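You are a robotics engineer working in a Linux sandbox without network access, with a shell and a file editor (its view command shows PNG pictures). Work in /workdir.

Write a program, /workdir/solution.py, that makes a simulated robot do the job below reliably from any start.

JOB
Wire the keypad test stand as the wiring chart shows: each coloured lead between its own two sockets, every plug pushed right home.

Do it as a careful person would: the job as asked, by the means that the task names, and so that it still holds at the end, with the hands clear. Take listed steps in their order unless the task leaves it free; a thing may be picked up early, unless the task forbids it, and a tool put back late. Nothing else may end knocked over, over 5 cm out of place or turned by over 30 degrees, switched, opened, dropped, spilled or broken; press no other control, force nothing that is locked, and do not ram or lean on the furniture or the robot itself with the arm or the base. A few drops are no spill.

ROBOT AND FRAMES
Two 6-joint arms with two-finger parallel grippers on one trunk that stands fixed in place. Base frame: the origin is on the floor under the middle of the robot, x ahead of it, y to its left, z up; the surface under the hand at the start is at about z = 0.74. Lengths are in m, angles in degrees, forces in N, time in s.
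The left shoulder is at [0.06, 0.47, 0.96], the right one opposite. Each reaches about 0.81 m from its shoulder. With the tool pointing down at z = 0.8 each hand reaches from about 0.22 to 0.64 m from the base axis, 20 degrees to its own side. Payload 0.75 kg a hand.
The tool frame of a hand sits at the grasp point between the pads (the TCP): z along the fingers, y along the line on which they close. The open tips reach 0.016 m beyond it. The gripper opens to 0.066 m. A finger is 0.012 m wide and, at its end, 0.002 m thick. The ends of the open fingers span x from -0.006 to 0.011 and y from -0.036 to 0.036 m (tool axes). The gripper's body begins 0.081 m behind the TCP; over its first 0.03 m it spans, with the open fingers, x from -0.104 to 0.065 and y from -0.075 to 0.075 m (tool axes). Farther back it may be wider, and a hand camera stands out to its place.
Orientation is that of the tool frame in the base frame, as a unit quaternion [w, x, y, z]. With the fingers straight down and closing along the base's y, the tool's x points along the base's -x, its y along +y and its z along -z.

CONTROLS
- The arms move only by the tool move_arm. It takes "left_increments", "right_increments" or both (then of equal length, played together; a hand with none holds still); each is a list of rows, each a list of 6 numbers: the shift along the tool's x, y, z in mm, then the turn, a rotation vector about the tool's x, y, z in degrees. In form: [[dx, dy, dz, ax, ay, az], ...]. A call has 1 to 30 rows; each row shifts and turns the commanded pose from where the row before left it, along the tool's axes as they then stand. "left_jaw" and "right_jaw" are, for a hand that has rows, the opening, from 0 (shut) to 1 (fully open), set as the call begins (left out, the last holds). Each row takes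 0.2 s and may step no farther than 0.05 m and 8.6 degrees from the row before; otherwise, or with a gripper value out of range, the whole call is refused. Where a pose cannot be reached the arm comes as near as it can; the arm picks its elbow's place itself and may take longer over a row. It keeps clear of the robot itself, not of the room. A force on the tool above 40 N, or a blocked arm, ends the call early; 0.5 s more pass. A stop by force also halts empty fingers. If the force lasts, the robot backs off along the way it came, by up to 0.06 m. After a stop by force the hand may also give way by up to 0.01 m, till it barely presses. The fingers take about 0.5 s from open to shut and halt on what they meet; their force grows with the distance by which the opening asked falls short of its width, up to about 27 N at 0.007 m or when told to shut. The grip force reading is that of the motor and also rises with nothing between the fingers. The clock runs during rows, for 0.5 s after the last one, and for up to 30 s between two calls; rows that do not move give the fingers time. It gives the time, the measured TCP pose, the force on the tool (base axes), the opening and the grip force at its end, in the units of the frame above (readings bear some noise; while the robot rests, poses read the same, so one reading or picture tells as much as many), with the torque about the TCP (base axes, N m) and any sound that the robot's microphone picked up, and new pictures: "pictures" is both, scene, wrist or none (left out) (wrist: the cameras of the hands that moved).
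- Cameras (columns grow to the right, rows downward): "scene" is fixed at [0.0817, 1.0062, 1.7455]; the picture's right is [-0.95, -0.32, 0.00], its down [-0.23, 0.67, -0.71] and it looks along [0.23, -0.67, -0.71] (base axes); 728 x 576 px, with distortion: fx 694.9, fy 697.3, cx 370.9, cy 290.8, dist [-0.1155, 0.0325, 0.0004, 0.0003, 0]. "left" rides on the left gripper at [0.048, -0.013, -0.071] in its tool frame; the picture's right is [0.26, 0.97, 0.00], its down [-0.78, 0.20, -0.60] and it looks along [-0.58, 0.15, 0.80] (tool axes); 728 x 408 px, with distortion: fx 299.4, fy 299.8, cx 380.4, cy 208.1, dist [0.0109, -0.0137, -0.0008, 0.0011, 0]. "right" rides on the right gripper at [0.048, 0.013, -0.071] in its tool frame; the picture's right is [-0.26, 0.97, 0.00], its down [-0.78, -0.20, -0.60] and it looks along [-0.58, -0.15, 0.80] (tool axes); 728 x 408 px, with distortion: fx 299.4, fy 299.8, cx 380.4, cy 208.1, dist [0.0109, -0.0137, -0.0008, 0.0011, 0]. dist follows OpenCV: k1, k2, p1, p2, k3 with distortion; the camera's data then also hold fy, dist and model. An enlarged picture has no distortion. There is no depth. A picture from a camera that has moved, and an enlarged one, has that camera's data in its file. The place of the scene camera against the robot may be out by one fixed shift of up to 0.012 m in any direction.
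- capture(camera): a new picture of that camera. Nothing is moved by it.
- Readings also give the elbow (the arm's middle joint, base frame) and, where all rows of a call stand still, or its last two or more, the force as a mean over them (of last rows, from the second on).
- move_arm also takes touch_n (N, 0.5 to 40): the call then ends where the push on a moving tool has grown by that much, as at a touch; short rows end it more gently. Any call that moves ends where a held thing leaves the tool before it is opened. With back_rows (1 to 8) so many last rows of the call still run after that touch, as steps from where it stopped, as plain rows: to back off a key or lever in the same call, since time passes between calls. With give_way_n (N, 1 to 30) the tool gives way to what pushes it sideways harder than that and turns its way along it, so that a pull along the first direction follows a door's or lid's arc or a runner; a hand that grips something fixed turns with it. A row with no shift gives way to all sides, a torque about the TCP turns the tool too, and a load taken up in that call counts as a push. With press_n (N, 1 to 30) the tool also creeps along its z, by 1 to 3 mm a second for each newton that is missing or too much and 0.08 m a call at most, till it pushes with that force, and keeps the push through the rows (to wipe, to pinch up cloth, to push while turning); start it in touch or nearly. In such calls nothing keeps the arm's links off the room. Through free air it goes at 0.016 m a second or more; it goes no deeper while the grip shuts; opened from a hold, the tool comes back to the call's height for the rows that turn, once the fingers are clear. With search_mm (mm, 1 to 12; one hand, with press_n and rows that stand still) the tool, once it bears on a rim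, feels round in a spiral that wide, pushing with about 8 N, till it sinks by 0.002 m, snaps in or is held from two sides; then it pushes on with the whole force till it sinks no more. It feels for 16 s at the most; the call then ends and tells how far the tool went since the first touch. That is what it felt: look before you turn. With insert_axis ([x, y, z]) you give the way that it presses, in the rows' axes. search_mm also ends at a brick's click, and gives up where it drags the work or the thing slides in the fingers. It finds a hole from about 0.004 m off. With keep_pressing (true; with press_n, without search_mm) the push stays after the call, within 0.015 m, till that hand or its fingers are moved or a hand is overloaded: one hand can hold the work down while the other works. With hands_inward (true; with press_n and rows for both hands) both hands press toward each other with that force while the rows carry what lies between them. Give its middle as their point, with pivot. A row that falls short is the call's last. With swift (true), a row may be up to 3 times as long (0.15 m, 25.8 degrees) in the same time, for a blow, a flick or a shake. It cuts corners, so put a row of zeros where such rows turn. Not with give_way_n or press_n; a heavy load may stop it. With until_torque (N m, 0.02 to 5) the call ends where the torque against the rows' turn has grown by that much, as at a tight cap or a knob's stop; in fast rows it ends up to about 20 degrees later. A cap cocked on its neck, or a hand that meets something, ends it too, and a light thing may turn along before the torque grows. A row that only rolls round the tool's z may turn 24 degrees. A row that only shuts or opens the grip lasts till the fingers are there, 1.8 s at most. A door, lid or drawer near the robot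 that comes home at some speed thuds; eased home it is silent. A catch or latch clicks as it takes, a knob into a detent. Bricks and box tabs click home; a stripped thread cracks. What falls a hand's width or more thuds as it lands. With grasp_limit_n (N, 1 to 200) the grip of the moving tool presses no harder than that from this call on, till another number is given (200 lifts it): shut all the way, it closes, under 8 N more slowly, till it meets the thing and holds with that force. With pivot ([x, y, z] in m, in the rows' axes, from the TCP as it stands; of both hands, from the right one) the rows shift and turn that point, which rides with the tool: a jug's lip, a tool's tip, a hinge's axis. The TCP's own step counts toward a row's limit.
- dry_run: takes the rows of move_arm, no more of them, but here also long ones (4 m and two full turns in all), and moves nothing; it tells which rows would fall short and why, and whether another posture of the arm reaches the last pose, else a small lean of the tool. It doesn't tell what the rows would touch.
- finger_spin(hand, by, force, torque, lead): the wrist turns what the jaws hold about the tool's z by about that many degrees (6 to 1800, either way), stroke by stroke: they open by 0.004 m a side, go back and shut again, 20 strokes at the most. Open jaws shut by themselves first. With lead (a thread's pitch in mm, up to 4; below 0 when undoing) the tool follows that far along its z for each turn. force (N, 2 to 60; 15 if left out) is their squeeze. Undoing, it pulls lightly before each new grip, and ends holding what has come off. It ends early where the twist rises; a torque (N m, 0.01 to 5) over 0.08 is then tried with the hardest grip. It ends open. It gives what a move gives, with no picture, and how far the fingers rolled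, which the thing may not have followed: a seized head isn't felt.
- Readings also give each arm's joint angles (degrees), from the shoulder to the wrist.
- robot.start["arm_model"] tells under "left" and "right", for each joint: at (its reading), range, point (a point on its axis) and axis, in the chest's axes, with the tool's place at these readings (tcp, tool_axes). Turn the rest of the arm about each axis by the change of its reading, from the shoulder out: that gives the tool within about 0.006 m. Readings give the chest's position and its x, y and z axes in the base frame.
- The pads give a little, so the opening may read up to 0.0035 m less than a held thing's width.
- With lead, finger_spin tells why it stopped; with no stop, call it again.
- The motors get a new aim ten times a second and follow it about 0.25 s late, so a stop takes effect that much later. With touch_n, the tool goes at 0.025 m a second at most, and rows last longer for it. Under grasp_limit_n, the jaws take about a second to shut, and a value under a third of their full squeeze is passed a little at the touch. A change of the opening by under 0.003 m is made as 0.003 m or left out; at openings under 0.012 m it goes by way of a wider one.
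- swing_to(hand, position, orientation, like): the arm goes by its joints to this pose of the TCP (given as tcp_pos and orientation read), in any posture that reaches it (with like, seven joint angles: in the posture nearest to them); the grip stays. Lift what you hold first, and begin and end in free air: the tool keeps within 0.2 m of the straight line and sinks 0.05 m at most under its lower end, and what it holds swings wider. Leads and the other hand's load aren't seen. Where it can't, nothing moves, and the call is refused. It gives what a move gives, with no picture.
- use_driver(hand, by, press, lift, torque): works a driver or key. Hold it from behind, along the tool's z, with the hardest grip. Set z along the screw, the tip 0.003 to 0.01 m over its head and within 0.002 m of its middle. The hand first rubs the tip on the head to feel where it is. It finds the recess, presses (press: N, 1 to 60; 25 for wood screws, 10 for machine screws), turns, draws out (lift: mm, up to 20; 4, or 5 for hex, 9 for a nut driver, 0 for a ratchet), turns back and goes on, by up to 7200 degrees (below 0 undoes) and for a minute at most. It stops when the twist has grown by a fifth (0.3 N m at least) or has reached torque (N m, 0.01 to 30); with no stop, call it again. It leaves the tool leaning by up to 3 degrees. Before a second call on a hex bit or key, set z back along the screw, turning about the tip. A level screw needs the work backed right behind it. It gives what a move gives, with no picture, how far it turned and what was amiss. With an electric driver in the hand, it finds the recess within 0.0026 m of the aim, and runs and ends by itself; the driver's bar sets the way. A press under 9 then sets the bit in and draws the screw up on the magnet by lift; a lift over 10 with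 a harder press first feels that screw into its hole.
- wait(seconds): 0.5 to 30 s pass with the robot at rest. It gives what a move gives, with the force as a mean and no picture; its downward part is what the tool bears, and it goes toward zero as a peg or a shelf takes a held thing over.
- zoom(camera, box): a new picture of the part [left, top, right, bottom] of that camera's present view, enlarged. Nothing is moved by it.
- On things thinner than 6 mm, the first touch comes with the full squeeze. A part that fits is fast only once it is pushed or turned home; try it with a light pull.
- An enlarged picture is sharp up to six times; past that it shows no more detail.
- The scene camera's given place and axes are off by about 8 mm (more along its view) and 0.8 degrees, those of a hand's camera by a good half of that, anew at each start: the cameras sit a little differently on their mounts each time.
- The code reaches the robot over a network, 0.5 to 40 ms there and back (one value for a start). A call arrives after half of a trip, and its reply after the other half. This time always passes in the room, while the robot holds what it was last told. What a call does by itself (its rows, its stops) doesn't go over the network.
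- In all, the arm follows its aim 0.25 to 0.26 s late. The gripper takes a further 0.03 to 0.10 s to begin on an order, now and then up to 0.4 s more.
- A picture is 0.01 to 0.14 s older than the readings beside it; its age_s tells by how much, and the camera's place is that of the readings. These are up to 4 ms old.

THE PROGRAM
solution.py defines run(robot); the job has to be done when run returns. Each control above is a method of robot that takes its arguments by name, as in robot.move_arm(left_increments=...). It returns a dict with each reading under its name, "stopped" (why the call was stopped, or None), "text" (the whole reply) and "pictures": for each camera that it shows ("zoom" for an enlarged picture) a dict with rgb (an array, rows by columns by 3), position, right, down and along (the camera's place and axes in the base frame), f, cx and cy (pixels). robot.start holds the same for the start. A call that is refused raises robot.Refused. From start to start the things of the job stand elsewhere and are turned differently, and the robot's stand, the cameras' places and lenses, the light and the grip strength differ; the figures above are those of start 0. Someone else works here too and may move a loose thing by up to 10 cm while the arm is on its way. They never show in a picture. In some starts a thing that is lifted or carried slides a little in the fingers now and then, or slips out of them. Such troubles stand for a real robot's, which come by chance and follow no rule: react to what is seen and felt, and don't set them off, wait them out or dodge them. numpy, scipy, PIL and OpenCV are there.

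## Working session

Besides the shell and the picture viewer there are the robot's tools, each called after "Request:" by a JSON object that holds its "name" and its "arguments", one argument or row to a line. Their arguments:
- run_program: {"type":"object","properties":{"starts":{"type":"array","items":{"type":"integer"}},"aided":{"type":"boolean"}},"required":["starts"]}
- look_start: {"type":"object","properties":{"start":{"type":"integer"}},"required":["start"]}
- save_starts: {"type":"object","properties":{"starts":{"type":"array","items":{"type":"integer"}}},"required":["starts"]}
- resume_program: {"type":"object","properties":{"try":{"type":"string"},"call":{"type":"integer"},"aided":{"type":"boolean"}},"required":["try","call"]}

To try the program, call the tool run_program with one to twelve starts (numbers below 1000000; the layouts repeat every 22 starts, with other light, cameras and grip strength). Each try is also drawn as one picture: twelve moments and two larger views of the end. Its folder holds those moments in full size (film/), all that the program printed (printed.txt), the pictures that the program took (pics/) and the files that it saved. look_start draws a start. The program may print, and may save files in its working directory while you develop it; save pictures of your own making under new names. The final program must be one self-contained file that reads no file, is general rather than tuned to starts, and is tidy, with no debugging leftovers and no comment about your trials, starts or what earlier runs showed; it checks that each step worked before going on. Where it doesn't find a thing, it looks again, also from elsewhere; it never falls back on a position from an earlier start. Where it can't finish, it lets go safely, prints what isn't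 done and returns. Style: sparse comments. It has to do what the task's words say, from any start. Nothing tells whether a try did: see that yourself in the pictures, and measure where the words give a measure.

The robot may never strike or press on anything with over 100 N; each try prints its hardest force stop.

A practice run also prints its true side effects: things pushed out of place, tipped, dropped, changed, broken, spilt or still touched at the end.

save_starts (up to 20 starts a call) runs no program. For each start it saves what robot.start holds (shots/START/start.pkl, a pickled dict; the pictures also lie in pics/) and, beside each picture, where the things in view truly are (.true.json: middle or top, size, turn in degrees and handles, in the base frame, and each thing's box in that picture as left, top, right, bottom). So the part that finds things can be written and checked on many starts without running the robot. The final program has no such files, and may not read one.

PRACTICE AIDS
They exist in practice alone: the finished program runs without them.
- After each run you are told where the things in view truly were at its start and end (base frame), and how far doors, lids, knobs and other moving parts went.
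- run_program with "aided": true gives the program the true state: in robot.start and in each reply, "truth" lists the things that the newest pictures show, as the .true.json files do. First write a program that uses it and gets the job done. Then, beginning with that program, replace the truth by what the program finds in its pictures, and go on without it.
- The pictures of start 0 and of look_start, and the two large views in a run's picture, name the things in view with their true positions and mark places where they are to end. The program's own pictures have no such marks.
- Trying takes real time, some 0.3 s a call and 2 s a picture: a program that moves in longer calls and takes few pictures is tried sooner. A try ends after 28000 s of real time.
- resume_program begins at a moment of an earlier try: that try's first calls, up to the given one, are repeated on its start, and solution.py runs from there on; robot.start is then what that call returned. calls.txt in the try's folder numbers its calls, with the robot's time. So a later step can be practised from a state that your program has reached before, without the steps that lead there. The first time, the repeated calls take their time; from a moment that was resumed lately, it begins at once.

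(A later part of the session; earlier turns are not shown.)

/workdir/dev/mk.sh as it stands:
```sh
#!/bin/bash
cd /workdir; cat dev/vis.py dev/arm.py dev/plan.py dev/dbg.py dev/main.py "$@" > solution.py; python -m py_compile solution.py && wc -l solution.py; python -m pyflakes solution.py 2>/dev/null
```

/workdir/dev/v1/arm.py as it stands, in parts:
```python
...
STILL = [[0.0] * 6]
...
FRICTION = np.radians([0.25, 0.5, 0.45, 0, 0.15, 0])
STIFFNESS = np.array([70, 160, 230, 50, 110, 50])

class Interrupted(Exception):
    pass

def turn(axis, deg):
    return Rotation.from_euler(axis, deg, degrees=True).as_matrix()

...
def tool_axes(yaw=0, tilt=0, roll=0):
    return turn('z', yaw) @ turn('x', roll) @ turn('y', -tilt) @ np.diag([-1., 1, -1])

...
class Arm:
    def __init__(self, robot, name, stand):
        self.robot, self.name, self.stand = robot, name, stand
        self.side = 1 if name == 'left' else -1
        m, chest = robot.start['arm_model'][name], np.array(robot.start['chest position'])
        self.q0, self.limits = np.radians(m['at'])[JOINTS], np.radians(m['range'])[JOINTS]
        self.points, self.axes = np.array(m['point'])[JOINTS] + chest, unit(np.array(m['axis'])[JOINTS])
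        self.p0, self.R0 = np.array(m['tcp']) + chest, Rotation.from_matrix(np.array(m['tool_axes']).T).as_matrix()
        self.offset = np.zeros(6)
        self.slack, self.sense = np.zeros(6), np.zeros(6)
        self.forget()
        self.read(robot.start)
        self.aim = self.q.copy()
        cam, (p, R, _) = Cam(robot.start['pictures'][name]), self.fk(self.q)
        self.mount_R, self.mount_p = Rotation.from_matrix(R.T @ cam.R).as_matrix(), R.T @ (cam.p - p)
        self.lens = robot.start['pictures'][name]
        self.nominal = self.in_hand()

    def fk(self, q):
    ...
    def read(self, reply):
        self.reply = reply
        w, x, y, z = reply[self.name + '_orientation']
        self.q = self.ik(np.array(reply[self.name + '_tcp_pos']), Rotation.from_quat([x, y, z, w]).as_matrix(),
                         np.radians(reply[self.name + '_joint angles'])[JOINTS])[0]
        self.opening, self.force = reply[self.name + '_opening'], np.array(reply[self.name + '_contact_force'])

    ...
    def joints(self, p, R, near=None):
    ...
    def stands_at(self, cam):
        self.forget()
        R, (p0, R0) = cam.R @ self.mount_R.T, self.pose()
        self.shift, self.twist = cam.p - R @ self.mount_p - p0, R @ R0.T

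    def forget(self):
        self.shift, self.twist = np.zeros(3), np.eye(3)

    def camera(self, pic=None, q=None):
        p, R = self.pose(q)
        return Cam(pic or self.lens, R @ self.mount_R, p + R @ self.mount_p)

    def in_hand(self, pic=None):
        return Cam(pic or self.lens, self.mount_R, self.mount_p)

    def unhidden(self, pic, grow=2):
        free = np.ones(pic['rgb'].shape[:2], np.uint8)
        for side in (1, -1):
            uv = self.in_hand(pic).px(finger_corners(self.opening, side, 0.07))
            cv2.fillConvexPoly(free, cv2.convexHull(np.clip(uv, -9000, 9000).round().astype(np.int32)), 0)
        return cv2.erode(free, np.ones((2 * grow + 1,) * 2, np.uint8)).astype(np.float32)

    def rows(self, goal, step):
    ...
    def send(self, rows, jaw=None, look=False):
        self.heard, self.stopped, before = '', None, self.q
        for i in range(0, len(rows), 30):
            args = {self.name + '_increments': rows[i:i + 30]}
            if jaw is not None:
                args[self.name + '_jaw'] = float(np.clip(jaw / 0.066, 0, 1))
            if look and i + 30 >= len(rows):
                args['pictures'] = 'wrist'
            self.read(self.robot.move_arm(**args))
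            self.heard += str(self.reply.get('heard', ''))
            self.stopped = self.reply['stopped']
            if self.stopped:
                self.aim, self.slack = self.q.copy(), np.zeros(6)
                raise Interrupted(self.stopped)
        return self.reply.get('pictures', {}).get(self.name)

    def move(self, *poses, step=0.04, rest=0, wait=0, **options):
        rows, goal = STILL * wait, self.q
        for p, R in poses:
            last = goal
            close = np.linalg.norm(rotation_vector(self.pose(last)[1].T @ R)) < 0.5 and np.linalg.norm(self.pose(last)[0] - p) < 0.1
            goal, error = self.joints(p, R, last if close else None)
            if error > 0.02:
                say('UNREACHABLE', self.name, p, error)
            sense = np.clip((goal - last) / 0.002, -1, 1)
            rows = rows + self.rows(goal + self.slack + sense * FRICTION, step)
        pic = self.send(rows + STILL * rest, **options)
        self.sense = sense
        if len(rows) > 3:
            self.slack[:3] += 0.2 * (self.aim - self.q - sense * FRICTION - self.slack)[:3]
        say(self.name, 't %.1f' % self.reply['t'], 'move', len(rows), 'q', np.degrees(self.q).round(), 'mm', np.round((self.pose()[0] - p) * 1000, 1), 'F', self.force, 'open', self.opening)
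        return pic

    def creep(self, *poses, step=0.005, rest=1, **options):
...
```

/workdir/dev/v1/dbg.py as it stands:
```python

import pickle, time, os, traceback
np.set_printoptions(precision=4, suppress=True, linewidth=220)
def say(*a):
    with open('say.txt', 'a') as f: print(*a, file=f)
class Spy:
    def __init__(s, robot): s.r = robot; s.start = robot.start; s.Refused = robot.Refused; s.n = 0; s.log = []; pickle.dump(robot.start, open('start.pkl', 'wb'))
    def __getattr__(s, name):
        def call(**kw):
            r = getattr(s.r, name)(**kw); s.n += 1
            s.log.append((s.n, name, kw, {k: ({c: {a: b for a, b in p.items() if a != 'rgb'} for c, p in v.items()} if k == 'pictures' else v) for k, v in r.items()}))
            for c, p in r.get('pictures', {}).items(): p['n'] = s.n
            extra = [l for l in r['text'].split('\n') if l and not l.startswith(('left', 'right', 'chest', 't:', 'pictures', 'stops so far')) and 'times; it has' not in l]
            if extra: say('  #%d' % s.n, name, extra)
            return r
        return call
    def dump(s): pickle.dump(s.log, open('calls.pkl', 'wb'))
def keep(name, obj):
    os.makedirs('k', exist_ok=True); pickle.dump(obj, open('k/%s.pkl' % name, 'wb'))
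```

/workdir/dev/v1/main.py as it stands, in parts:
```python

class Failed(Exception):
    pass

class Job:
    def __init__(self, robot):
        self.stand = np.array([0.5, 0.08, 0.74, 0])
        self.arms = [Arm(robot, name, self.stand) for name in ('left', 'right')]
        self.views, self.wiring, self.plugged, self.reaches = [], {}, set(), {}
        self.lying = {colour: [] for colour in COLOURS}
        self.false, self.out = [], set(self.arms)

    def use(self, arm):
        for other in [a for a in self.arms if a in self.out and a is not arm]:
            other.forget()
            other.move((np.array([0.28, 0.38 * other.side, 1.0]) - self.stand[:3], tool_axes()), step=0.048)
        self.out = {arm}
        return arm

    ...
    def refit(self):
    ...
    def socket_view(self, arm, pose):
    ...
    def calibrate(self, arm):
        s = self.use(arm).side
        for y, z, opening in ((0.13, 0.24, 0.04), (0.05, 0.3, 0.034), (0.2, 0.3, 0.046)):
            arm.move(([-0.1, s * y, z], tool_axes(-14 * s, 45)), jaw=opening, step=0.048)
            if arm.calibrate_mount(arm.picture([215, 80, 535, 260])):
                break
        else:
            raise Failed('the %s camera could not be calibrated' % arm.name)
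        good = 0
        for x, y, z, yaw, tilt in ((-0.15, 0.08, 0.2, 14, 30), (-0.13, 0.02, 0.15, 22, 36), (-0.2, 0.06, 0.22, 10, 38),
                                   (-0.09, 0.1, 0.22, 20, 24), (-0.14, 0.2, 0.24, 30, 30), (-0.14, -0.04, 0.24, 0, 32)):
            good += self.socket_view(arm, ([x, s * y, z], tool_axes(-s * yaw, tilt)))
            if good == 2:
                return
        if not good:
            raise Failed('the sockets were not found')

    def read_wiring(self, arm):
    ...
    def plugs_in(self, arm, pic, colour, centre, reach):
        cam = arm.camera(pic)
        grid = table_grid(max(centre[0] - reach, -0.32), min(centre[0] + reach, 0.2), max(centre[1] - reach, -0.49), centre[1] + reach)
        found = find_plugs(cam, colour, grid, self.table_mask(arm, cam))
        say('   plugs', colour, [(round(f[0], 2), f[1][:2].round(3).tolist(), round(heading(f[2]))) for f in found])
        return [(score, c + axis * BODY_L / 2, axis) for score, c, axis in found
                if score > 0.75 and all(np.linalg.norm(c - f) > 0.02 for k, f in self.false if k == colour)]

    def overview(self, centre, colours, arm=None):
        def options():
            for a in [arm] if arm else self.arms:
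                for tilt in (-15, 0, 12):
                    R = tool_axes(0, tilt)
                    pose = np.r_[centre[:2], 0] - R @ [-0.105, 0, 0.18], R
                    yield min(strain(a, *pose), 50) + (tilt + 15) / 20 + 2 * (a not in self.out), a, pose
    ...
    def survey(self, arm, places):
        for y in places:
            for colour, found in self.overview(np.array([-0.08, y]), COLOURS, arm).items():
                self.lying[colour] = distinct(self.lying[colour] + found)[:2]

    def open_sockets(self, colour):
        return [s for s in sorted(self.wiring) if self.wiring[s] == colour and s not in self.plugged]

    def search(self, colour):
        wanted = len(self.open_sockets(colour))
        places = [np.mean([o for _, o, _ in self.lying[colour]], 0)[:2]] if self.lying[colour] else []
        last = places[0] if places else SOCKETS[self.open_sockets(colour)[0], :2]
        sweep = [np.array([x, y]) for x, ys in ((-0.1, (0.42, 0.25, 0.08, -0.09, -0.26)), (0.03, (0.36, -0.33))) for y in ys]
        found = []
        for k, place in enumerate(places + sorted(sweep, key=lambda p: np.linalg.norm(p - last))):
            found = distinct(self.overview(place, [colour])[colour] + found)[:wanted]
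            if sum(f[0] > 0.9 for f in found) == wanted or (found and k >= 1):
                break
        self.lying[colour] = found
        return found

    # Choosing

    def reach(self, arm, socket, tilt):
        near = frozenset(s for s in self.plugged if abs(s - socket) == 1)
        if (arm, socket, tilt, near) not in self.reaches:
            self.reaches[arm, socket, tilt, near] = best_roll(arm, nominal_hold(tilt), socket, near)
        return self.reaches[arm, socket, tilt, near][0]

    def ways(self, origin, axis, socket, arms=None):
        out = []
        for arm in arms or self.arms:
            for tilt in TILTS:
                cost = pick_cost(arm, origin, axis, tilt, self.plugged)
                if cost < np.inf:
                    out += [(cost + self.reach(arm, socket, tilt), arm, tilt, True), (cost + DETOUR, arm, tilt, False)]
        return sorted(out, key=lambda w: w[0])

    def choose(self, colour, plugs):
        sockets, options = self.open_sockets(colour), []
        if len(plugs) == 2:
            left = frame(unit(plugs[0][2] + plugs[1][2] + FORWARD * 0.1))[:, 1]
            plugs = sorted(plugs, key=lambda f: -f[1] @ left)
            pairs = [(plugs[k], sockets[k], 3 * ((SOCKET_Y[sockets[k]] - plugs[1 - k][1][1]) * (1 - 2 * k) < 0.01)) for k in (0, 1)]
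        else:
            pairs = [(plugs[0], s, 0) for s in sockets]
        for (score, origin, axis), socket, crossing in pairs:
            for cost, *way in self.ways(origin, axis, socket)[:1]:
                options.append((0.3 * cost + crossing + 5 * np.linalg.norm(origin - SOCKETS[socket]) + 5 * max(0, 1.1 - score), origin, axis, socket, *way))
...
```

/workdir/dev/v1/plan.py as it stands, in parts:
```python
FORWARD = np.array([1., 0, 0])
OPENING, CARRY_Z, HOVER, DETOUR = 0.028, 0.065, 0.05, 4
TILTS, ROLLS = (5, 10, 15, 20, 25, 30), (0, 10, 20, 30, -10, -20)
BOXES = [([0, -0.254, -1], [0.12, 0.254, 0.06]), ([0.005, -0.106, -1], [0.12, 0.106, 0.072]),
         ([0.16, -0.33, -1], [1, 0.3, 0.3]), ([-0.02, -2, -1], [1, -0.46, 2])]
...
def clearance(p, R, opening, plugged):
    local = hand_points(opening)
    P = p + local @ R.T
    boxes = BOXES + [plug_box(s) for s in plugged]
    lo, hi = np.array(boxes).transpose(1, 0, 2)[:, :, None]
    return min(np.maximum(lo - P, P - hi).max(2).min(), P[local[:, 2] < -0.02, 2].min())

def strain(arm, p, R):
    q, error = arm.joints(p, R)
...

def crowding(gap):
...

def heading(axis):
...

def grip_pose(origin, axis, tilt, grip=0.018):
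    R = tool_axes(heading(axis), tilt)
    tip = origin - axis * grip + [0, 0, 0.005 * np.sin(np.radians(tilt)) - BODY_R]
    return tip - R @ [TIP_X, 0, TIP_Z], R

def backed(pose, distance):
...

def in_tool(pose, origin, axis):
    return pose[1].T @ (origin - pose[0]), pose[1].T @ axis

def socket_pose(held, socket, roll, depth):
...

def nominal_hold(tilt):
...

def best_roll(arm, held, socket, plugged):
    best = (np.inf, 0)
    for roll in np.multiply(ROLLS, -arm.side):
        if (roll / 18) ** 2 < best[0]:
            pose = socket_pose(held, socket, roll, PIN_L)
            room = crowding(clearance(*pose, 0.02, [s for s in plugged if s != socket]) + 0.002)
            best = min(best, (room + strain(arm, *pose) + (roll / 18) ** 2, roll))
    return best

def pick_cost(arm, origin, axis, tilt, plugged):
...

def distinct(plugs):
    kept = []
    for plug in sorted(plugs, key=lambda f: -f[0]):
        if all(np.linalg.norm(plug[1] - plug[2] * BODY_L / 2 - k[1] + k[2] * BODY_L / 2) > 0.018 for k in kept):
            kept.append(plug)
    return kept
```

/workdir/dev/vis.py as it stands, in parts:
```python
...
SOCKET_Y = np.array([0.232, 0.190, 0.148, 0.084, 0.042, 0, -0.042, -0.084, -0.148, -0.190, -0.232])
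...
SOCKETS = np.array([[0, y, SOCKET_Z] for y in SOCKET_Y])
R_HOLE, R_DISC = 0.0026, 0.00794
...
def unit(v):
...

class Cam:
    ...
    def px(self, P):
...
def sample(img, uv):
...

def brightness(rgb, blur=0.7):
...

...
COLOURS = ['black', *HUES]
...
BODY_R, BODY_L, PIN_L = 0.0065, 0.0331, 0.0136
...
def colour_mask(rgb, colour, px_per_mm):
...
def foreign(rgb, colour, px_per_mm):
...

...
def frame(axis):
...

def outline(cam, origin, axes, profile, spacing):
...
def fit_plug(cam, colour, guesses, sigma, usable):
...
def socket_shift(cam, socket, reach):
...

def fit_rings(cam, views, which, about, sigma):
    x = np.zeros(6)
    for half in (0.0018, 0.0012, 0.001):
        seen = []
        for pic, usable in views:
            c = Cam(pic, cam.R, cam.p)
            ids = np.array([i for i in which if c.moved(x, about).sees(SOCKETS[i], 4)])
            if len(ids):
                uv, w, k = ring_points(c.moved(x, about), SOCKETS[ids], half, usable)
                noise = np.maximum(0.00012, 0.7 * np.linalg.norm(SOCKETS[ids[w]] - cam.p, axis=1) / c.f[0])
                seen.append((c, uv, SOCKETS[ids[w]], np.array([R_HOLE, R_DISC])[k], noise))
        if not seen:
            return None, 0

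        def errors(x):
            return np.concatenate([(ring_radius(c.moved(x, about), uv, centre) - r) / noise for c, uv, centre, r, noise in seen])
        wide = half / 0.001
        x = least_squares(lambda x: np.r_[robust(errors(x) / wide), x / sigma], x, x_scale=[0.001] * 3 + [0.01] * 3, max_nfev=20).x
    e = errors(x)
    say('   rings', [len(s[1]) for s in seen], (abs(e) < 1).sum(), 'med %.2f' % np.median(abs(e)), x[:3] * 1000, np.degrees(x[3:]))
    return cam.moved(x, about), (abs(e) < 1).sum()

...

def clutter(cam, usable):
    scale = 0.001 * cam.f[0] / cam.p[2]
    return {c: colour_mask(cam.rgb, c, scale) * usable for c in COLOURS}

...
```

View /workdir/tmp/o.png

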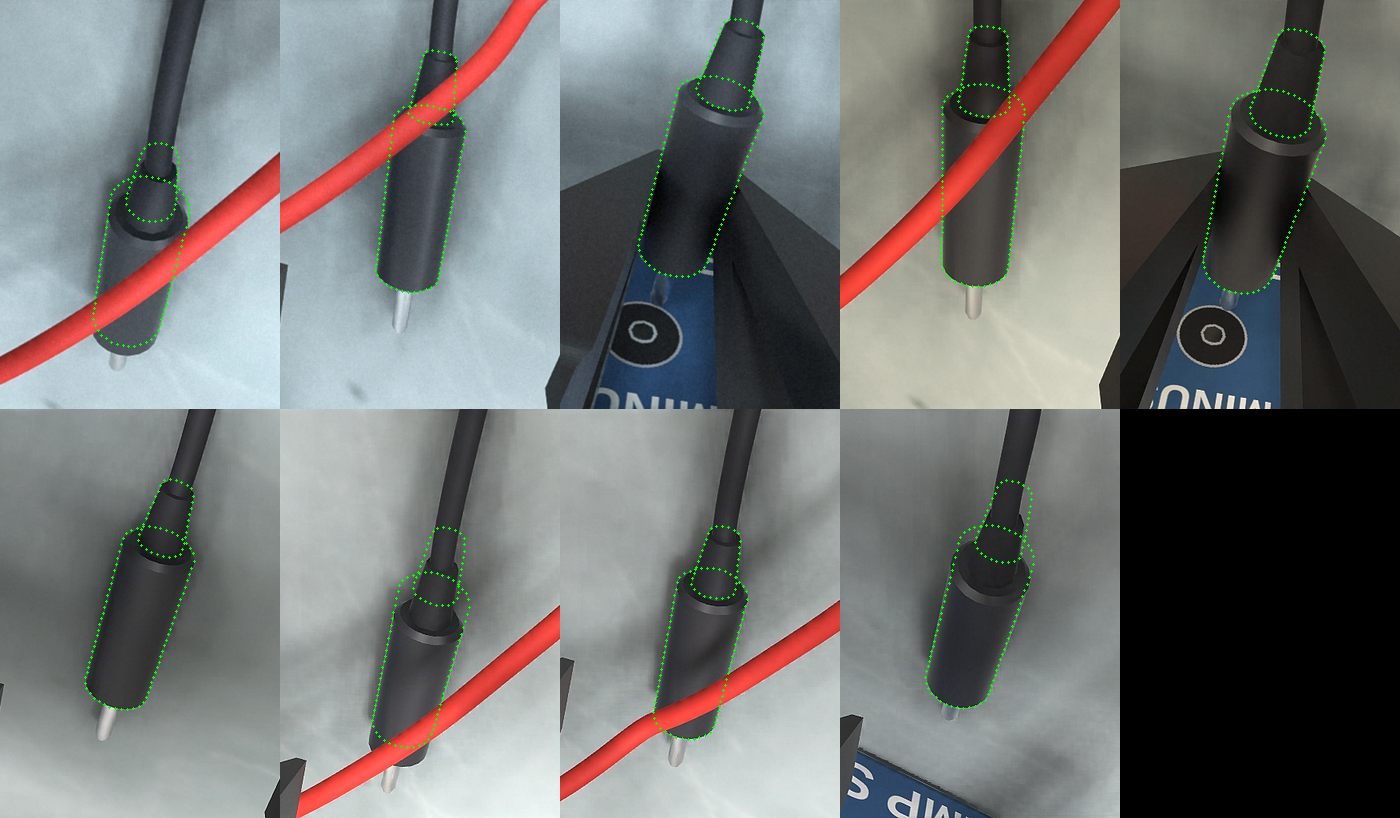

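```bash
cd /workdir; python - <<'E'
s=open('dev/vis.py').read()
s=s[:s.index('def clutter(')]+'''def guesses(origin, axis, variants):
    axes, middle = frame(axis), origin - axis * BODY_L / 2
    turned = [(axes @ [way * np.cos(pitch), 0, np.sin(pitch)], slide) for way, slide, pitch in variants]
    return [(middle + axis * slide + a * BODY_L / 2, a) for a, slide in turned]

def clutter(cam, usable, colour, origin, axis):
    scale, axes = 0.001 * cam.f[0] / ((origin - cam.p) @ cam.R[:, 2]), frame(axis)
    mask = foreign(cam.rgb, colour, scale)
    own = foreign(cam.rgb, 'red', scale) if colour == 'black' else (colour_mask(cam.rgb, colour, scale) > 0.5).astype(np.uint8)
    for profile in ([(0.001, BODY_R + 0.002), (-BODY_L - 0.03, BODY_R + 0.002)],):
        cv2.fillConvexPoly(own, outline(cam, origin, axes, profile, 50)[2].round().astype(np.int32), 0)
    return np.maximum(mask, own) * usable

def covered(cam, mask, origin, axis, span, half_width, upward):
    local = np.array([[-s, w, 0] for s in np.arange(*span, 0.002) for w in np.linspace(-half_width, half_width, 15)])
    shares = [np.nan_to_num(sample(mask, cam.px(origin + local @ frame(axis).T + upward * h))).mean() for h in (-0.004, 0.006, 0.014, 0.022)]
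    return np.dot(shares, [1, 1, 0.8, 0.4])

def plug_gap(cam, usable, origin, axis):
    axes, gaps, a = frame(axis), np.arange(-0.003, 0.012, 0.0002), np.arange(60) * np.pi / 30
    free = usable.copy()
    cv2.fillConvexPoly(free, outline(cam, origin, axes, [(0, BODY_R + 0.0003), (-BODY_L, BODY_R + 0.0003)], 50)[2].round().astype(np.int32), 0)
    ring = np.stack([0 * a, np.cos(a), np.sin(a)], 1)
    inner, outer = (cam.px(origin + gaps[:, None, None] * axis + ring * (R_DISC + d)) for d in (-0.0003, 0.0003))
    g, shown = brightness(cam.rgb), sample(free, inner) > 0.5
    step = (np.clip(np.nan_to_num(sample(g, outer) - sample(g, inner)), -0.5, 0.5) * shown).sum(1) / np.maximum(shown.sum(1), 10)
    return gaps[step.argmax()], step.max()
'''
s=s.replace('''    for profile in ([(0.001, BODY_R + 0.002), (-BODY_L - 0.03, BODY_R + 0.002)],):
        cv2.fillConvexPoly(own, outline(cam, origin, axes, profile, 50)[2].round().astype(np.int32), 0)
''','''    cv2.fillConvexPoly(own, silhouette(cam, origin, axis, BODY_R + 0.002, BODY_L + 0.03), 0)
''').replace('''    scale, axes = 0.001 * cam.f[0] / ((origin - cam.p) @ cam.R[:, 2]), frame(axis)
    mask = foreign''','''    scale = 0.001 * cam.f[0] / ((origin - cam.p) @ cam.R[:, 2])
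    mask = foreign''').replace('''    cv2.fillConvexPoly(free, outline(cam, origin, axes, [(0, BODY_R + 0.0003), (-BODY_L, BODY_R + 0.0003)], 50)[2].round().astype(np.int32), 0)
''','''    cv2.fillConvexPoly(free, silhouette(cam, origin, axis, BODY_R + 0.0003, BODY_L), 0)
''').replace("axes, gaps, a = frame(axis), np.arange","gaps, a = np.arange").replace('''def clutter(''','''def silhouette(cam, origin, axis, radius, length):
    return outline(cam, origin, frame(axis), [(0, radius), (-length, radius)], 50)[2].round().astype(np.int32)

def clutter(''')
open('dev/vis.py','w').write(s)

s=open('dev/plan.py').read()
s=s.replace('''def grip_pose(origin, axis, tilt, grip=0.018):
    R = tool_axes(heading(axis), tilt)
    tip = origin - axis * grip + [0, 0, 0.005 * np.sin(np.radians(tilt)) - BODY_R]
''','''def grip_offset(tilt):
    return 0.018 if tilt > 10 else 0.02

def grip_pose(origin, axis, tilt):
    R = tool_axes(heading(axis), tilt)
    tip = origin - axis * grip_offset(tilt) + [0, 0, 0.005 * np.sin(np.radians(tilt)) - BODY_R]
''')
s=s.replace('''def best_roll(arm, held, socket, plugged):
    best = (np.inf, 0)
    for roll in np.multiply(ROLLS, -arm.side):
        if (roll / 18) ** 2 < best[0]:
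            pose = socket_pose(held, socket, roll, PIN_L)
            room = crowding(clearance(*pose, 0.02, [s for s in plugged if s != socket]) + 0.002)
            best = min(best, (room + strain(arm, *pose) + (roll / 18) ** 2, roll))
    return best
''','''def socket_cost(arm, held, socket, roll, plugged):
    pose = socket_pose(held, socket, roll, PIN_L)
    return crowding(clearance(*pose, 0.02, plugged - {socket}) + 0.001) + strain(arm, *pose) + (roll / 18) ** 2

def best_roll(arm, held, socket, plugged):
    best = (np.inf, 0)
    for roll in np.multiply(ROLLS, -arm.side):
        if (roll / 18) ** 2 < best[0]:
            best = min(best, (socket_cost(arm, held, socket, roll, plugged), roll))
    return best
''')
s=s.replace('''def in_tool(''','''def shifted(pose, by):
    return pose[0] + by, pose[1]

def in_tool(''')
s=s.replace("BOXES = [",'''LYING = [(way, slide, 0) for way in (1, -1) for slide in (0, 0.006, -0.006, 0.012, -0.012)] + [(1, s, p) for p in (-0.2, 0.15) for s in (0, 0.005, -0.005)]
HELD = [(1, s, p) for p in (0, 0.2, -0.2) for s in (0, 0.006, -0.006)]
SEATED = [(1, s, 0) for s in (0, -0.005, 0.004, -0.009)]
STROKES = [(f, 0, 0) for f in (5, 10, 15, 19)] + [(f, a * y, a * z) for f, a in ((21, 1), (24, 1), (27, 1.5), (28, 0.7))
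                                                 for y, z in ((0, 0), (0, -1), (-1, 0), (0, 1), (1, 0))]
BOXES = [''')
open('dev/plan.py','w').write(s)

s=open('dev/arm.py').read()
s=s.replace('''        self.heard, self.stopped, before = '', None, self.q
''','''        self.heard = ''
''').replace('''            self.read(self.robot.move_arm(**args))
            self.heard += str(self.reply.get('heard', ''))
            self.stopped = self.reply['stopped']
            if self.stopped:
                self.aim, self.slack = self.q.copy(), np.zeros(6)
                raise Interrupted(self.stopped)
''','''            try:
                self.read(self.robot.move_arm(**args))
            except self.robot.Refused as refusal:
                self.aim = self.sent
                raise Failed(refusal)
            self.heard += str(self.reply.get('heard', ''))
            if self.reply['stopped']:
                self.aim = self.sent = self.q.copy()
                self.slack = np.zeros(6)
                raise Failed(self.reply['stopped'])
        self.sent = self.aim
''').replace("class Interrupted(","class Failed(").replace("        self.aim = self.q.copy()\n        cam","        self.aim = self.sent = self.q.copy()\n        cam")
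s=s.replace("STIFFNESS = np.array([70, 160, 230, 50, 110, 50])\n","STIFFNESS = np.array([70, 160, 230, 50, 110, 50])\nFLEX = np.zeros(6)\n")
open('dev/arm.py','w').write(s)

s=open('dev/main.py').read()
s=s.replace('''
class Failed(Exception):
    pass
''','',1)
s=s.replace("self.false, self.out = [], set(self.arms)","self.false, self.out, self.tries = [], set(self.arms), dict.fromkeys(COLOURS, 0)")
s=s.replace('''        for x, y, z, yaw, tilt in ((-0.15, 0.08, 0.2, 14, 30), (-0.13, 0.02, 0.15, 22, 36), (-0.2, 0.06, 0.22, 10, 38),
                                   (-0.09, 0.1, 0.22, 20, 24), (-0.14, 0.2, 0.24, 30, 30), (-0.14, -0.04, 0.24, 0, 32)):
            good += self.socket_view(arm, ([x, s * y, z], tool_axes(-s * yaw, tilt)))
''','''        for x, y, z, yaw, tilt in ((-0.15, 0.08, 0.2, 14, 30), (-0.13, 0.02, 0.15, 22, 36), (-0.2, 0.06, 0.22, 10, 38), (-0.14, 0.14, 0.16, 30, 36),
                                   (-0.09, 0.1, 0.22, 20, 24), (-0.14, 0.2, 0.24, 30, 30), (-0.2, 0.14, 0.2, 22, 38), (-0.14, -0.04, 0.24, 0, 32)):
            pose = [x, s * y, z], tool_axes(-s * yaw, tilt)
            good += arm.joints(*pose)[1] < 0.01 and self.socket_view(arm, pose)
''')
s=s.replace("R @ [-0.105, 0, 0.18], R","R @ [-0.075, 0, 0.2], R")
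a=s.index('    def search(self')
s=s[:a]+'''    def search(self, colour):
        wanted = len(self.open_sockets(colour))
        known = [origin - axis * BODY_L / 2 for _, origin, axis in self.lying[colour]]
        last = np.mean(known, 0)[:2] if known else np.array([-0.08, SOCKET_Y[self.open_sockets(colour)].mean()])
        sweep = [np.array([x, y]) for x, ys in ((-0.08, np.arange(-0.35, 0.5, 0.12)), (0.04, (0.42, 0.33, -0.33)), (-0.19, (0.3, 0.1, -0.1, -0.3))) for y in ys]
        found = []
        for k, place in enumerate([last] + sorted((p for p in sweep if np.linalg.norm(p - last) > 0.04), key=lambda p: np.linalg.norm(p - last))):
            found = distinct(self.overview(place, [colour])[colour] + found)[:wanted]
            sure = sum(f[0] > 0.95 for f in found)
            if sure == wanted or (sure and k >= 2) or (found and k >= 4):
                break
        self.lying[colour] = found
        return found

    # Choosing

    def reach(self, arm, socket, tilt):
        near = frozenset(s for s in self.plugged if abs(s - socket) == 1)
        if (arm, socket, tilt, near) not in self.reaches:
            self.reaches[arm, socket, tilt, near] = best_roll(arm, nominal_hold(tilt), socket, near)
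        return self.reaches[arm, socket, tilt, near]

    def ways(self, origin, axis, socket):
        out = []
        for arm in self.arms:
            for tilt in TILTS:
                cost = pick_cost(arm, origin, axis, tilt, self.plugged) + 0.5 * sum(f == (socket, arm, tilt) for f in self.attempts)
                if cost < np.inf:
                    out += [(cost + self.reach(arm, socket, tilt)[0], arm, tilt, True), (cost + DETOUR, arm, tilt, False)]
        return sorted(out, key=lambda w: w[0])

    def tangle(self, plugs, k, socket, sockets):
        other = plugs[1 - k][1]
        end = dragged(other, socket)
        buried = np.linalg.norm(end - other) > 0.02 and any(abs(SOCKET_Y[s] - end[1]) < 0.05 for s in self.plugged)
        passes = (SOCKET_Y[socket] - other[1]) * (1 - 2 * k) < 0.01
        return 3 * buried + 2 * passes + 1.5 * (socket != sockets[k])

    def choose(self, colour, plugs):
        sockets, options = self.open_sockets(colour), []
        left = frame(unit(sum(f[2] for f in plugs) + FORWARD * 0.1))[:, 1]
        plugs = sorted(plugs, key=lambda f: -f[1] @ left)
        for k, (score, origin, axis) in enumerate(plugs):
            for socket in sockets:
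                extra = 5 * np.linalg.norm(origin - SOCKETS[socket]) + 5 * max(0, 1.15 - score)
                extra += self.tangle(plugs, k, socket, sockets) if len(plugs) == 2 else 0
                options += [(0.3 * cost + extra, origin, axis, socket, *way) for cost, *way in self.ways(origin, axis, socket)[:1]]
        say('   options', [(round(float(o[0]), 2), o[1][:2].round(3).tolist(), o[3], o[4].name, o[5], o[6]) for o in options])
        if not options:
            self.false += [(colour, origin - axis * BODY_L / 2) for _, origin, axis in plugs]
            raise Failed('no %s plug can be reached' % colour)
        return min(options, key=lambda o: o[0])[1:]

    def next_colour(self):
        def cost(colour):
            ys = SOCKET_Y[[s for s in self.wiring if self.wiring[s] == colour]]
            others = [o for c in COLOURS if c != colour and self.open_sockets(c) for _, o, _ in self.lying[c]]
            covers = sum(np.clip((0.045 - abs(o[1] - ys).min()) / 0.02, 0, 1) + 0.6 * (ys.min() - 0.02 < o[1] < ys.max() + 0.02) for o in others)
            hidden = sum(score < 1.1 for score, _, _ in self.lying[colour])
            return covers + 0.4 * hidden + 0.8 * (self.arms[int(ys.mean() + self.stand[1] < 0.03)] not in self.out)
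        todo = [c for c in COLOURS if self.open_sockets(c) and self.tries[c] < 12]
        return min(todo, key=lambda c: (self.tries[c] // 4, len(self.open_sockets(c)), cost(c)), default=None)

    # Handling a plug

    def hover(self, arm, colour, origin, axis, tilt):
        self.use(arm)
        for first in (True, False, False, False):
            pose = grip_pose(origin, axis, tilt)
            pic = arm.move(*[backed(pose, d) for d in (0.1, HOVER)[not first:]], jaw=0.04, step=0.04, rest=1, look=True)
            found = self.plugs_in(arm, pic, colour, origin, 0.075)
            _, seen, along = min(found, key=lambda f: np.linalg.norm(f[1] - origin) - 0.1 * f[0], default=(0, origin, axis))
            if np.linalg.norm(seen - along * BODY_L / 2 - origin + axis * BODY_L / 2) < 0.022:
                zoom = arm.zoom([seen + along * (PIN_L + 0.004), seen - along * (BODY_L + 0.018)], 26)
                cam, usable = arm.camera(zoom), arm.unhidden(zoom)
                fit = fit_plug(cam, colour, guesses(seen, along, LYING), np.array([0.004, 0.004, 0.002, 0.1, 0.012]), usable)
                say('   lying', fit)
                if fit.count < 45 or fit.share < 0.5:
                    self.false.append((colour, seen - along * BODY_L / 2))
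                    break
                if np.linalg.norm(fit.origin - origin) < 0.02 and fit.axis @ axis > 0.92:
                    return fit.origin, fit.axis, cam, clutter(cam, usable, colour, fit.origin, fit.axis)
                seen, along = fit.origin, fit.axis
            origin, axis = np.r_[seen[:2], BODY_R], unit(along * [1, 1, 0])
            if pick_cost(arm, origin, axis, tilt, self.plugged) == np.inf:
                self.lying[colour] = [(1, origin, axis)]
                break
        raise Failed('the %s plug does not lie as it was seen' % colour)

    def pick(self, arm, colour, origin, axis, tilt):
        origin, axis, cam, mask = self.hover(arm, colour, origin, axis, tilt)
        pose, grip, level = grip_pose(origin, axis, tilt), grip_offset(tilt), unit(axis * [1, 1, 0])

        def crowd(back, opening):
            return covered(cam, mask, origin, axis, (back - 0.007, back + 0.008), opening / 2 + 0.003, -pose[1][:, 2])

        def cost(way):
            ahead, opening = way
            room = min(clearance(*backed(shifted(pose, level * ahead), d), opening, self.plugged) for d in (0, 0.016))
            return (crowd(grip - ahead, opening) + 0.2 * crowd(grip, opening) + 0.03 * crowding(room + 0.003)
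                    + max(3.5 * ahead, -5 * ahead) + (OPENING - opening) * 8)
        ahead, opening = min(((a, o) for a in np.arange(-4, 6) * 0.007 for o in (OPENING, 0.021)), key=cost)
        say('   pick', origin.round(4), axis.round(3), 'ahead %.3f' % ahead, opening, 'crowd %.2f -> %.2f' % (crowd(grip, OPENING), crowd(grip - ahead, opening)))
        entry = shifted(pose, level * ahead)
        arm.creep(*[backed(entry, d) for d in (0.035, 0.016)[not ahead:]], jaw=opening, step=0.012, rest=0)
        if ahead:
            arm.creep(backed(entry, 0.0015), backed(pose, 0.0015), step=0.006, rest=0)
        arm.creep(backed(pose, -0.0007), step=0.006, rest=0)
        if (arm.pose()[0] - pose[0])[2] > 0.001 and arm.force[2] < 4:
            arm.creep(backed(pose, -0.001), rest=0)
        arm.send(STILL, jaw=0)
        held = in_tool(arm.pose(), origin, axis)
        self.holding = colour, tilt
        say('   closed', arm.opening, arm.reply[arm.name + '_grasp_force'], (arm.pose()[0] - pose[0]) * 1000)
        if not 0.009 < arm.opening < 0.0142:
            self.holding = None
            raise Failed('the %s plug was missed' % colour)
        under = covered(cam, mask, origin, axis, (-PIN_L, grip), BODY_R, -pose[1][:, 2]) > 0.1 and ahead <= 0
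        here = arm.pose()
        way = [shifted(here, [0, 0, 0.005] - level * 0.03)] if under else [shifted(here, [-0.008, 0, 0.014])]
        way.append(shifted(way[0], [-0.008, 0, CARRY_Z - 0.02]))
        if way[-1][0][0] > -0.075:
            way.append((np.r_[-0.085, way[-1][0][1:]], here[1]))
        return (held[0] * [1, 0, 1], unit(held[1] * [1, 0, 1])), way

    def carry(self, arm, *poses):
        arm.move(*poses, step=0.024)
        self.check_hold(arm)

    def check_hold(self, arm):
        if arm.opening < 0.008:
            self.holding = None
            raise Failed('the plug slipped out')

    def let_go(self, arm):
        p, R = backed(arm.pose(), 0.045)
        self.holding = None
        arm.move((p, R), (np.r_[p[:2], max(p[2], 0.11)], R), jaw=max(arm.opening, 0.024), wait=2, step=0.025)

    def set_down(self, arm, socket, way):
        (colour, tilt), start = self.holding, arm.pose()[0]
        anchors = [SOCKETS[s] - [0.045, 0, 0] for s in self.plugged if self.wiring[s] == colour]
        others = [o - a * k for c in COLOURS if c != colour and self.open_sockets(c) for _, o, a in self.lying[c] for k in (0, 0.04, 0.09)]
        others += [SOCKETS[s] - [k, 0, 0] for s in self.plugged for k in (0.05, 0.09, 0.13)]

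        def cost(spot):
            crowd = sum(max(0, 0.045 - np.linalg.norm((spot - FORWARD * 0.018 - o)[:2])) for o in others) * 60
            taut = sum(max(0, np.linalg.norm(spot - FORWARD * 0.04 - a) - 0.22) for a in anchors) * 300
            direct = min([w[0] for w in self.ways(spot, FORWARD, socket) if w[3]] + [50])
            return crowd + taut + direct + min(pick_cost(arm, spot, FORWARD, tilt, self.plugged), 100) + 3 * np.linalg.norm(spot - start)
        spot = min((np.array([x, SOCKET_Y[socket] + y, BODY_R]) for x in (-0.08, -0.12, -0.16) for y in np.arange(-0.06, 0.07, 0.03)), key=cost)
        pose = grip_pose(spot, FORWARD, tilt)
        say('   set down', spot, cost(spot))
        self.lying[colour] = [(1, spot, FORWARD)]
        self.carry(arm, *way, shifted(pose, [0, 0, CARRY_Z - 0.01]), shifted(pose, [0, 0, 0.016]))
        arm.creep(shifted(pose, [0, 0, 0.003]), step=0.006, rest=0)
        self.let_go(arm)

    def held_plug(self, arm, zoom, colour, held):
        self.check_hold(arm)
        fit = fit_plug(arm.in_hand(zoom), colour, guesses(*held, HELD), np.array([0.004, 0.0007, 0.003, 0.025, 0.12]), arm.unhidden(zoom))
        say('   held', held[0] * 1000, held[1], '->', fit.origin * 1000, fit.axis, fit.count, '%.2f' % fit.share)
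        if fit.count < 35 or fit.share < 0.5:
            raise Failed('the %s plug sits badly in the fingers' % colour)
        return fit.origin, fit.axis

    def sight(self, arm, socket, held, pic=None):
        p, R = arm.pose()
        zoom = arm.zoom([p + R @ (held[0] - held[1] * (BODY_L + 0.012)), SOCKETS[socket] + [0, 0, 0.008]], 24)
        cam, views = arm.camera(zoom), [(zoom, arm.unhidden(zoom))]
        shift, score = socket_shift(cam, socket, 0.01 if pic else 0.003)
        cam, count = fit_rings(cam.at(cam.R, cam.p - shift), views, [socket], SOCKETS[socket], np.array([0.004 if pic else 0.001, 0.003, 0.003] + [0.008] * 3))
        say('   shift', shift * 1000, '%.2f' % score, count)
        if score < (0.4 if pic else 0.3) or count < 35:
            return zoom, False
        if pic:
            which = [s for s in range(11) if abs(SOCKET_Y[s] - SOCKET_Y[socket]) < 0.16]
            cam = fit_rings(cam, views + [(pic, arm.unhidden(pic))], which, SOCKETS[socket], np.array([0.002] * 3 + [0.008] * 3))[0]
            self.views.append((arm, arm.q, cam, 0.015))
        arm.stands_at(cam)
        return zoom, True

    def tip(self, arm, held, socket):
        p, R = arm.pose()
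        tip = p + R @ (held[0] + held[1] * PIN_L) - SOCKETS[socket]
        say('      tip', (tip * 1000).round(1), np.degrees(R @ held[1])[1:].round(1), 'F', arm.force, arm.heard,
            [(t['centre'], t['yaw'], t['tilt']) for t in arm.reply.get('truth', []) if t['name'].endswith('plug') and t['centre'][2] > 0.765 and abs(t['centre'][1] - self.stand[1] - SOCKET_Y[socket]) < 0.02])
        return tip

    def push_home(self, arm, held, socket, roll, lag):
        """Pushes in strokes of growing force, each aimed so that the soft joints deliver it along the socket's axis."""
        to_base, bent, depth = turn('z', self.stand[3]) @ arm.twist.T, np.zeros(6), 0
        for force, y, z in STROKES:
            p, R = arm.pose(arm.q - bent)
            tip = p + R @ (held[0] + held[1] * PIN_L) - SOCKETS[socket]
            depth = min(tip[0], PIN_L)
            if (force > 10 and depth < 0.003) or tip[0] > PIN_L + 0.005 or abs(tip[1:]).max() > 0.006:
                break
            q = arm.joints(*socket_pose(held, socket, roll, depth + 0.002), arm.q)[0]
            _, R, J = arm.fk(q + arm.offset)
            F = to_base @ np.r_[force, np.clip(-1500 * tip[1:], -2.5, 2.5) + [3 * y, 3.5 * z]]
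            torque = J.T @ np.r_[F, np.cross(R @ held[0], to_base @ FORWARD * force) - [0, 0, 0.35 * y]]
            bent = torque * FLEX
            try:
                arm.send(arm.rows(q + lag + bent + torque / STIFFNESS, 0.03), look=force <= 21 and y == z == 0)
            except Failed:
                break
            finally:
                say('   push', force, y, z, 't', arm.reply['t'])
                self.tip(arm, held, socket)
                flexlog(arm, socket, force, J.T @ np.r_[F, 0, 0, 0])
            if 'snap' in arm.heard:
                break
        home = 'snap' in arm.heard
        depth = PIN_L if home else depth
        arm.send(arm.rows(arm.joints(*socket_pose(held, socket, roll, depth), arm.q)[0] + lag, 0.025))
        return home, depth

    def insert(self, arm, colour, socket, held, way):
        roll = best_roll(arm, held, socket, self.plugged)[1]

        def at(depth):
            return socket_pose(held, socket, roll, depth)
        self.carry(arm, *way, shifted(at(-0.04), [0, 0, 0.035]), at(-0.032))
        for aside in (0, 0.004, -0.004, 0):
            zoom, seen = self.sight(arm, socket, held, arm.creep(shifted(at(-0.021), [0, aside, 0]), look=True))
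            held = self.held_plug(arm, zoom, colour, held)
            self.tip(arm, held, socket)
            if socket_cost(arm, held, socket, roll, self.plugged) == np.inf:
                cost, roll = best_roll(arm, held, socket, self.plugged)
                if cost == np.inf:
                    raise Failed('the %s plug cannot be put in as it is held' % colour)
            elif seen:
                arm.creep(at(-0.009))
                held = self.held_plug(arm, self.sight(arm, socket, held)[0], colour, held)
                self.tip(arm, held, socket)
                for depth in (-0.003, -0.002, -0.0012):
                    arm.creep(at(depth), step=0.004, rest=0)
                    if abs(self.tip(arm, held, socket)[1:]).max() < 0.0007:
                        break
                lag = arm.aim - arm.q
                arm.creep(at(0.0035), step=0.003, rest=0, look=True)
                self.tip(arm, held, socket)
                flexlog(arm, socket, 0, np.zeros(6))
                home, depth = self.push_home(arm, held, socket, roll, lag)
                if 0.006 < depth:
                    self.plugged.add(socket)
                    self.let_go(arm)
                    self.refit()
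                    return home
            arm.move(at(-0.032), step=0.008)
        raise Failed('the %s plug would not go into its socket' % colour)

    def wire(self, colour):
        plugs = self.search(colour)
        if not plugs:
            self.false = []
            raise Failed('no loose %s plug was found' % colour)
        origin, axis, socket, arm, tilt, direct = self.choose(colour, plugs)
        self.attempts.append((socket, arm, tilt))
        held, way = self.pick(arm, colour, origin, axis, tilt)
        self.lying[colour] = [(score, dragged(o, socket), a) for score, o, a in plugs if o is not origin]
        self.false = []
        if not direct:
            self.tries[colour] += 1
            return self.set_down(arm, socket, way)
        try:
            if not self.insert(arm, colour, socket, held, way):
                self.make_sure(socket)
        except Failed as trouble:
            say('PUT DOWN', trouble)
            if self.holding:
                p, R = arm.pose()
                self.set_down(arm, socket, [(p - [0.015, 0, 0], R), (np.r_[p[0] - 0.03, p[1], CARRY_Z + 0.02], R)])
            raise

    # Checking

    def make_sure(self, socket):
        """Looks at the plug in this socket and pushes it again until no gap is left. Returns whether it is home."""
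        colour = self.wiring[socket]
        ways = sorted(((self.reach(a, socket, t)[0] + ((t - 17) / 15) ** 2 + (a not in self.out), a, t) for a in self.arms for t in TILTS), key=lambda w: w[0])
        for cost, arm, tilt in ways[:3]:
            if cost == np.inf:
                break
            held, roll = nominal_hold(tilt), self.reach(arm, socket, tilt)[1]
            pose = socket_pose(held, socket, roll, PIN_L)
            self.use(arm).forget()
            far = np.linalg.norm(arm.pose()[0] - backed(pose, HOVER)[0]) > 0.12
            arm.move(*[backed(pose, d) for d in (0.09, HOVER)[not far:]], jaw=0.04, rest=1)
            zoom = arm.zoom(SOCKETS[socket] + [[0.005, 0, 0.008], [-0.055, 0, 0]], 24)
            cam, usable = arm.camera(zoom), arm.unhidden(zoom)
            fit = fit_plug(cam, colour, guesses(SOCKETS[socket], FORWARD, SEATED), np.array([0.004, 0.004, 0.002, 0.04, 0.02]), usable)
            gap, contrast = plug_gap(cam, usable, fit.origin, fit.axis)
            say('   seated', socket, colour, arm.name, tilt, fit.count, '%.2f' % fit.share, ((fit.origin - SOCKETS[socket]) * 1000).round(1), fit.axis.round(3), 'gap %.1f %.2f' % (gap * 1000, contrast), 'call', arm.robot.n)
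            if fit.count < 40 or fit.share < 0.45:
                if socket_shift(cam, socket, 0.006)[1] > 0.6:
                    self.plugged.discard(socket)
                    return False
                continue
            if gap < 0.0012 and contrast > 0.15:
                return True
            gap = max(gap, 0) if contrast > 0.15 else 0
            arm.shift = SOCKETS[socket] - FORWARD * gap - fit.origin
            pose = socket_pose(held, socket, roll, PIN_L - gap)
            arm.creep(backed(pose, 0.016), jaw=0.024, step=0.012, rest=0)
            arm.creep(pose, step=0.006, rest=0)
            lag = arm.aim - arm.q
            arm.send(STILL, jaw=0)
            say('   regrip', arm.opening)
            home = 0.009 < arm.opening < 0.0142 and self.push_home(arm, held, socket, roll, lag)[0]
            self.let_go(arm)
            if home:
                return True
        return False

    def wire_all(self):
        while colour := self.next_colour():
            say('=====', colour, self.open_sockets(colour), 'call', self.arms[0].robot.n)
            self.attempt(self.wire, colour)
            self.arms[0].robot.dump()
            if sum(self.tries.values()) > 9: raise Exception('too many')

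    def attempt(self, step, what):
        try:
            return step(what)
        except Failed as trouble:
            say('TROUBLE', trouble)
            self.tries[self.wiring.get(what, what)] += 1
            for arm in self.out:
                self.let_go(arm)

    def work(self):
        left, right = self.arms
        self.calibrate(right)
        self.survey(right, (-0.05, -0.19, -0.33))
        self.calibrate(left)
        self.wiring = self.read_wiring(left)
        self.survey(left, (0.38, 0.23, 0.09))
        say('lying', {c: [(round(s, 2), (o[:2] * 1000).round().tolist(), round(heading(a))) for s, o, a in v] for c, v in self.lying.items()})
        for _ in range(3):
            self.wire_all()
            say('===== check', 'call', self.arms[0].robot.n)
            home = {s for s in sorted(self.plugged, reverse=right in self.out) if self.attempt(self.make_sure, s)}
            if home == set(self.wiring):
                break
        self.use(None)
        say('DONE', sorted(home), self.tries)

def run(robot):
    robot = Spy(robot)
    try:
        Job(robot).work()
    except Exception:
        say(traceback.format_exc())
    robot.dump()
'''
s=s.replace("self.false, self.out, self.tries =","self.attempts, self.holding = [], None\n        self.false, self.out, self.tries =")
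open('dev/main.py','w').write(s)
s=open('dev/plan.py').read()
s=s.replace("def distinct(",'''def dragged(origin, socket):
    away = (origin - SOCKETS[socket]) * [1, 1, 0]
    far = np.linalg.norm(away)
    return origin if far < 0.26 else np.r_[min(away[0], -0.06), SOCKET_Y[socket] + away[1] * 0.26 / far, BODY_R]

def distinct(''')
open('dev/plan.py','w').write(s)
s=open('dev/dbg.py').read()
s+='''
FLEXLOG = []
def flexlog(arm, socket, force, torque):
    if arm.reply.get('pictures'):
        c = arm.camera()
        FLEXLOG.append(dict(n=arm.robot.n, arm=arm.name, socket=socket, force=force, torque=torque, q=arm.q, R=c.R, p=c.p, F=arm.force, opening=arm.opening, mount=(arm.mount_R, arm.mount_p),
                            J=arm.fk(arm.q + arm.offset)[2], to_base=turn('z', arm.stand[3]) @ arm.twist.T, tcp=arm.pose(), aim=arm.aim))
        pickle.dump(FLEXLOG, open('flex.pkl', 'wb'))
'''
open('dev/dbg.py','w').write(s)
E
sed -i 's/^            if error > 0.02:/            if error > 0.02:/' dev/arm.py; sed -i "s/^    say('   rings'/    0 and say('   rings'/" dev/vis.py; dev/mk.sh
```

```text
1211 solution.py
```

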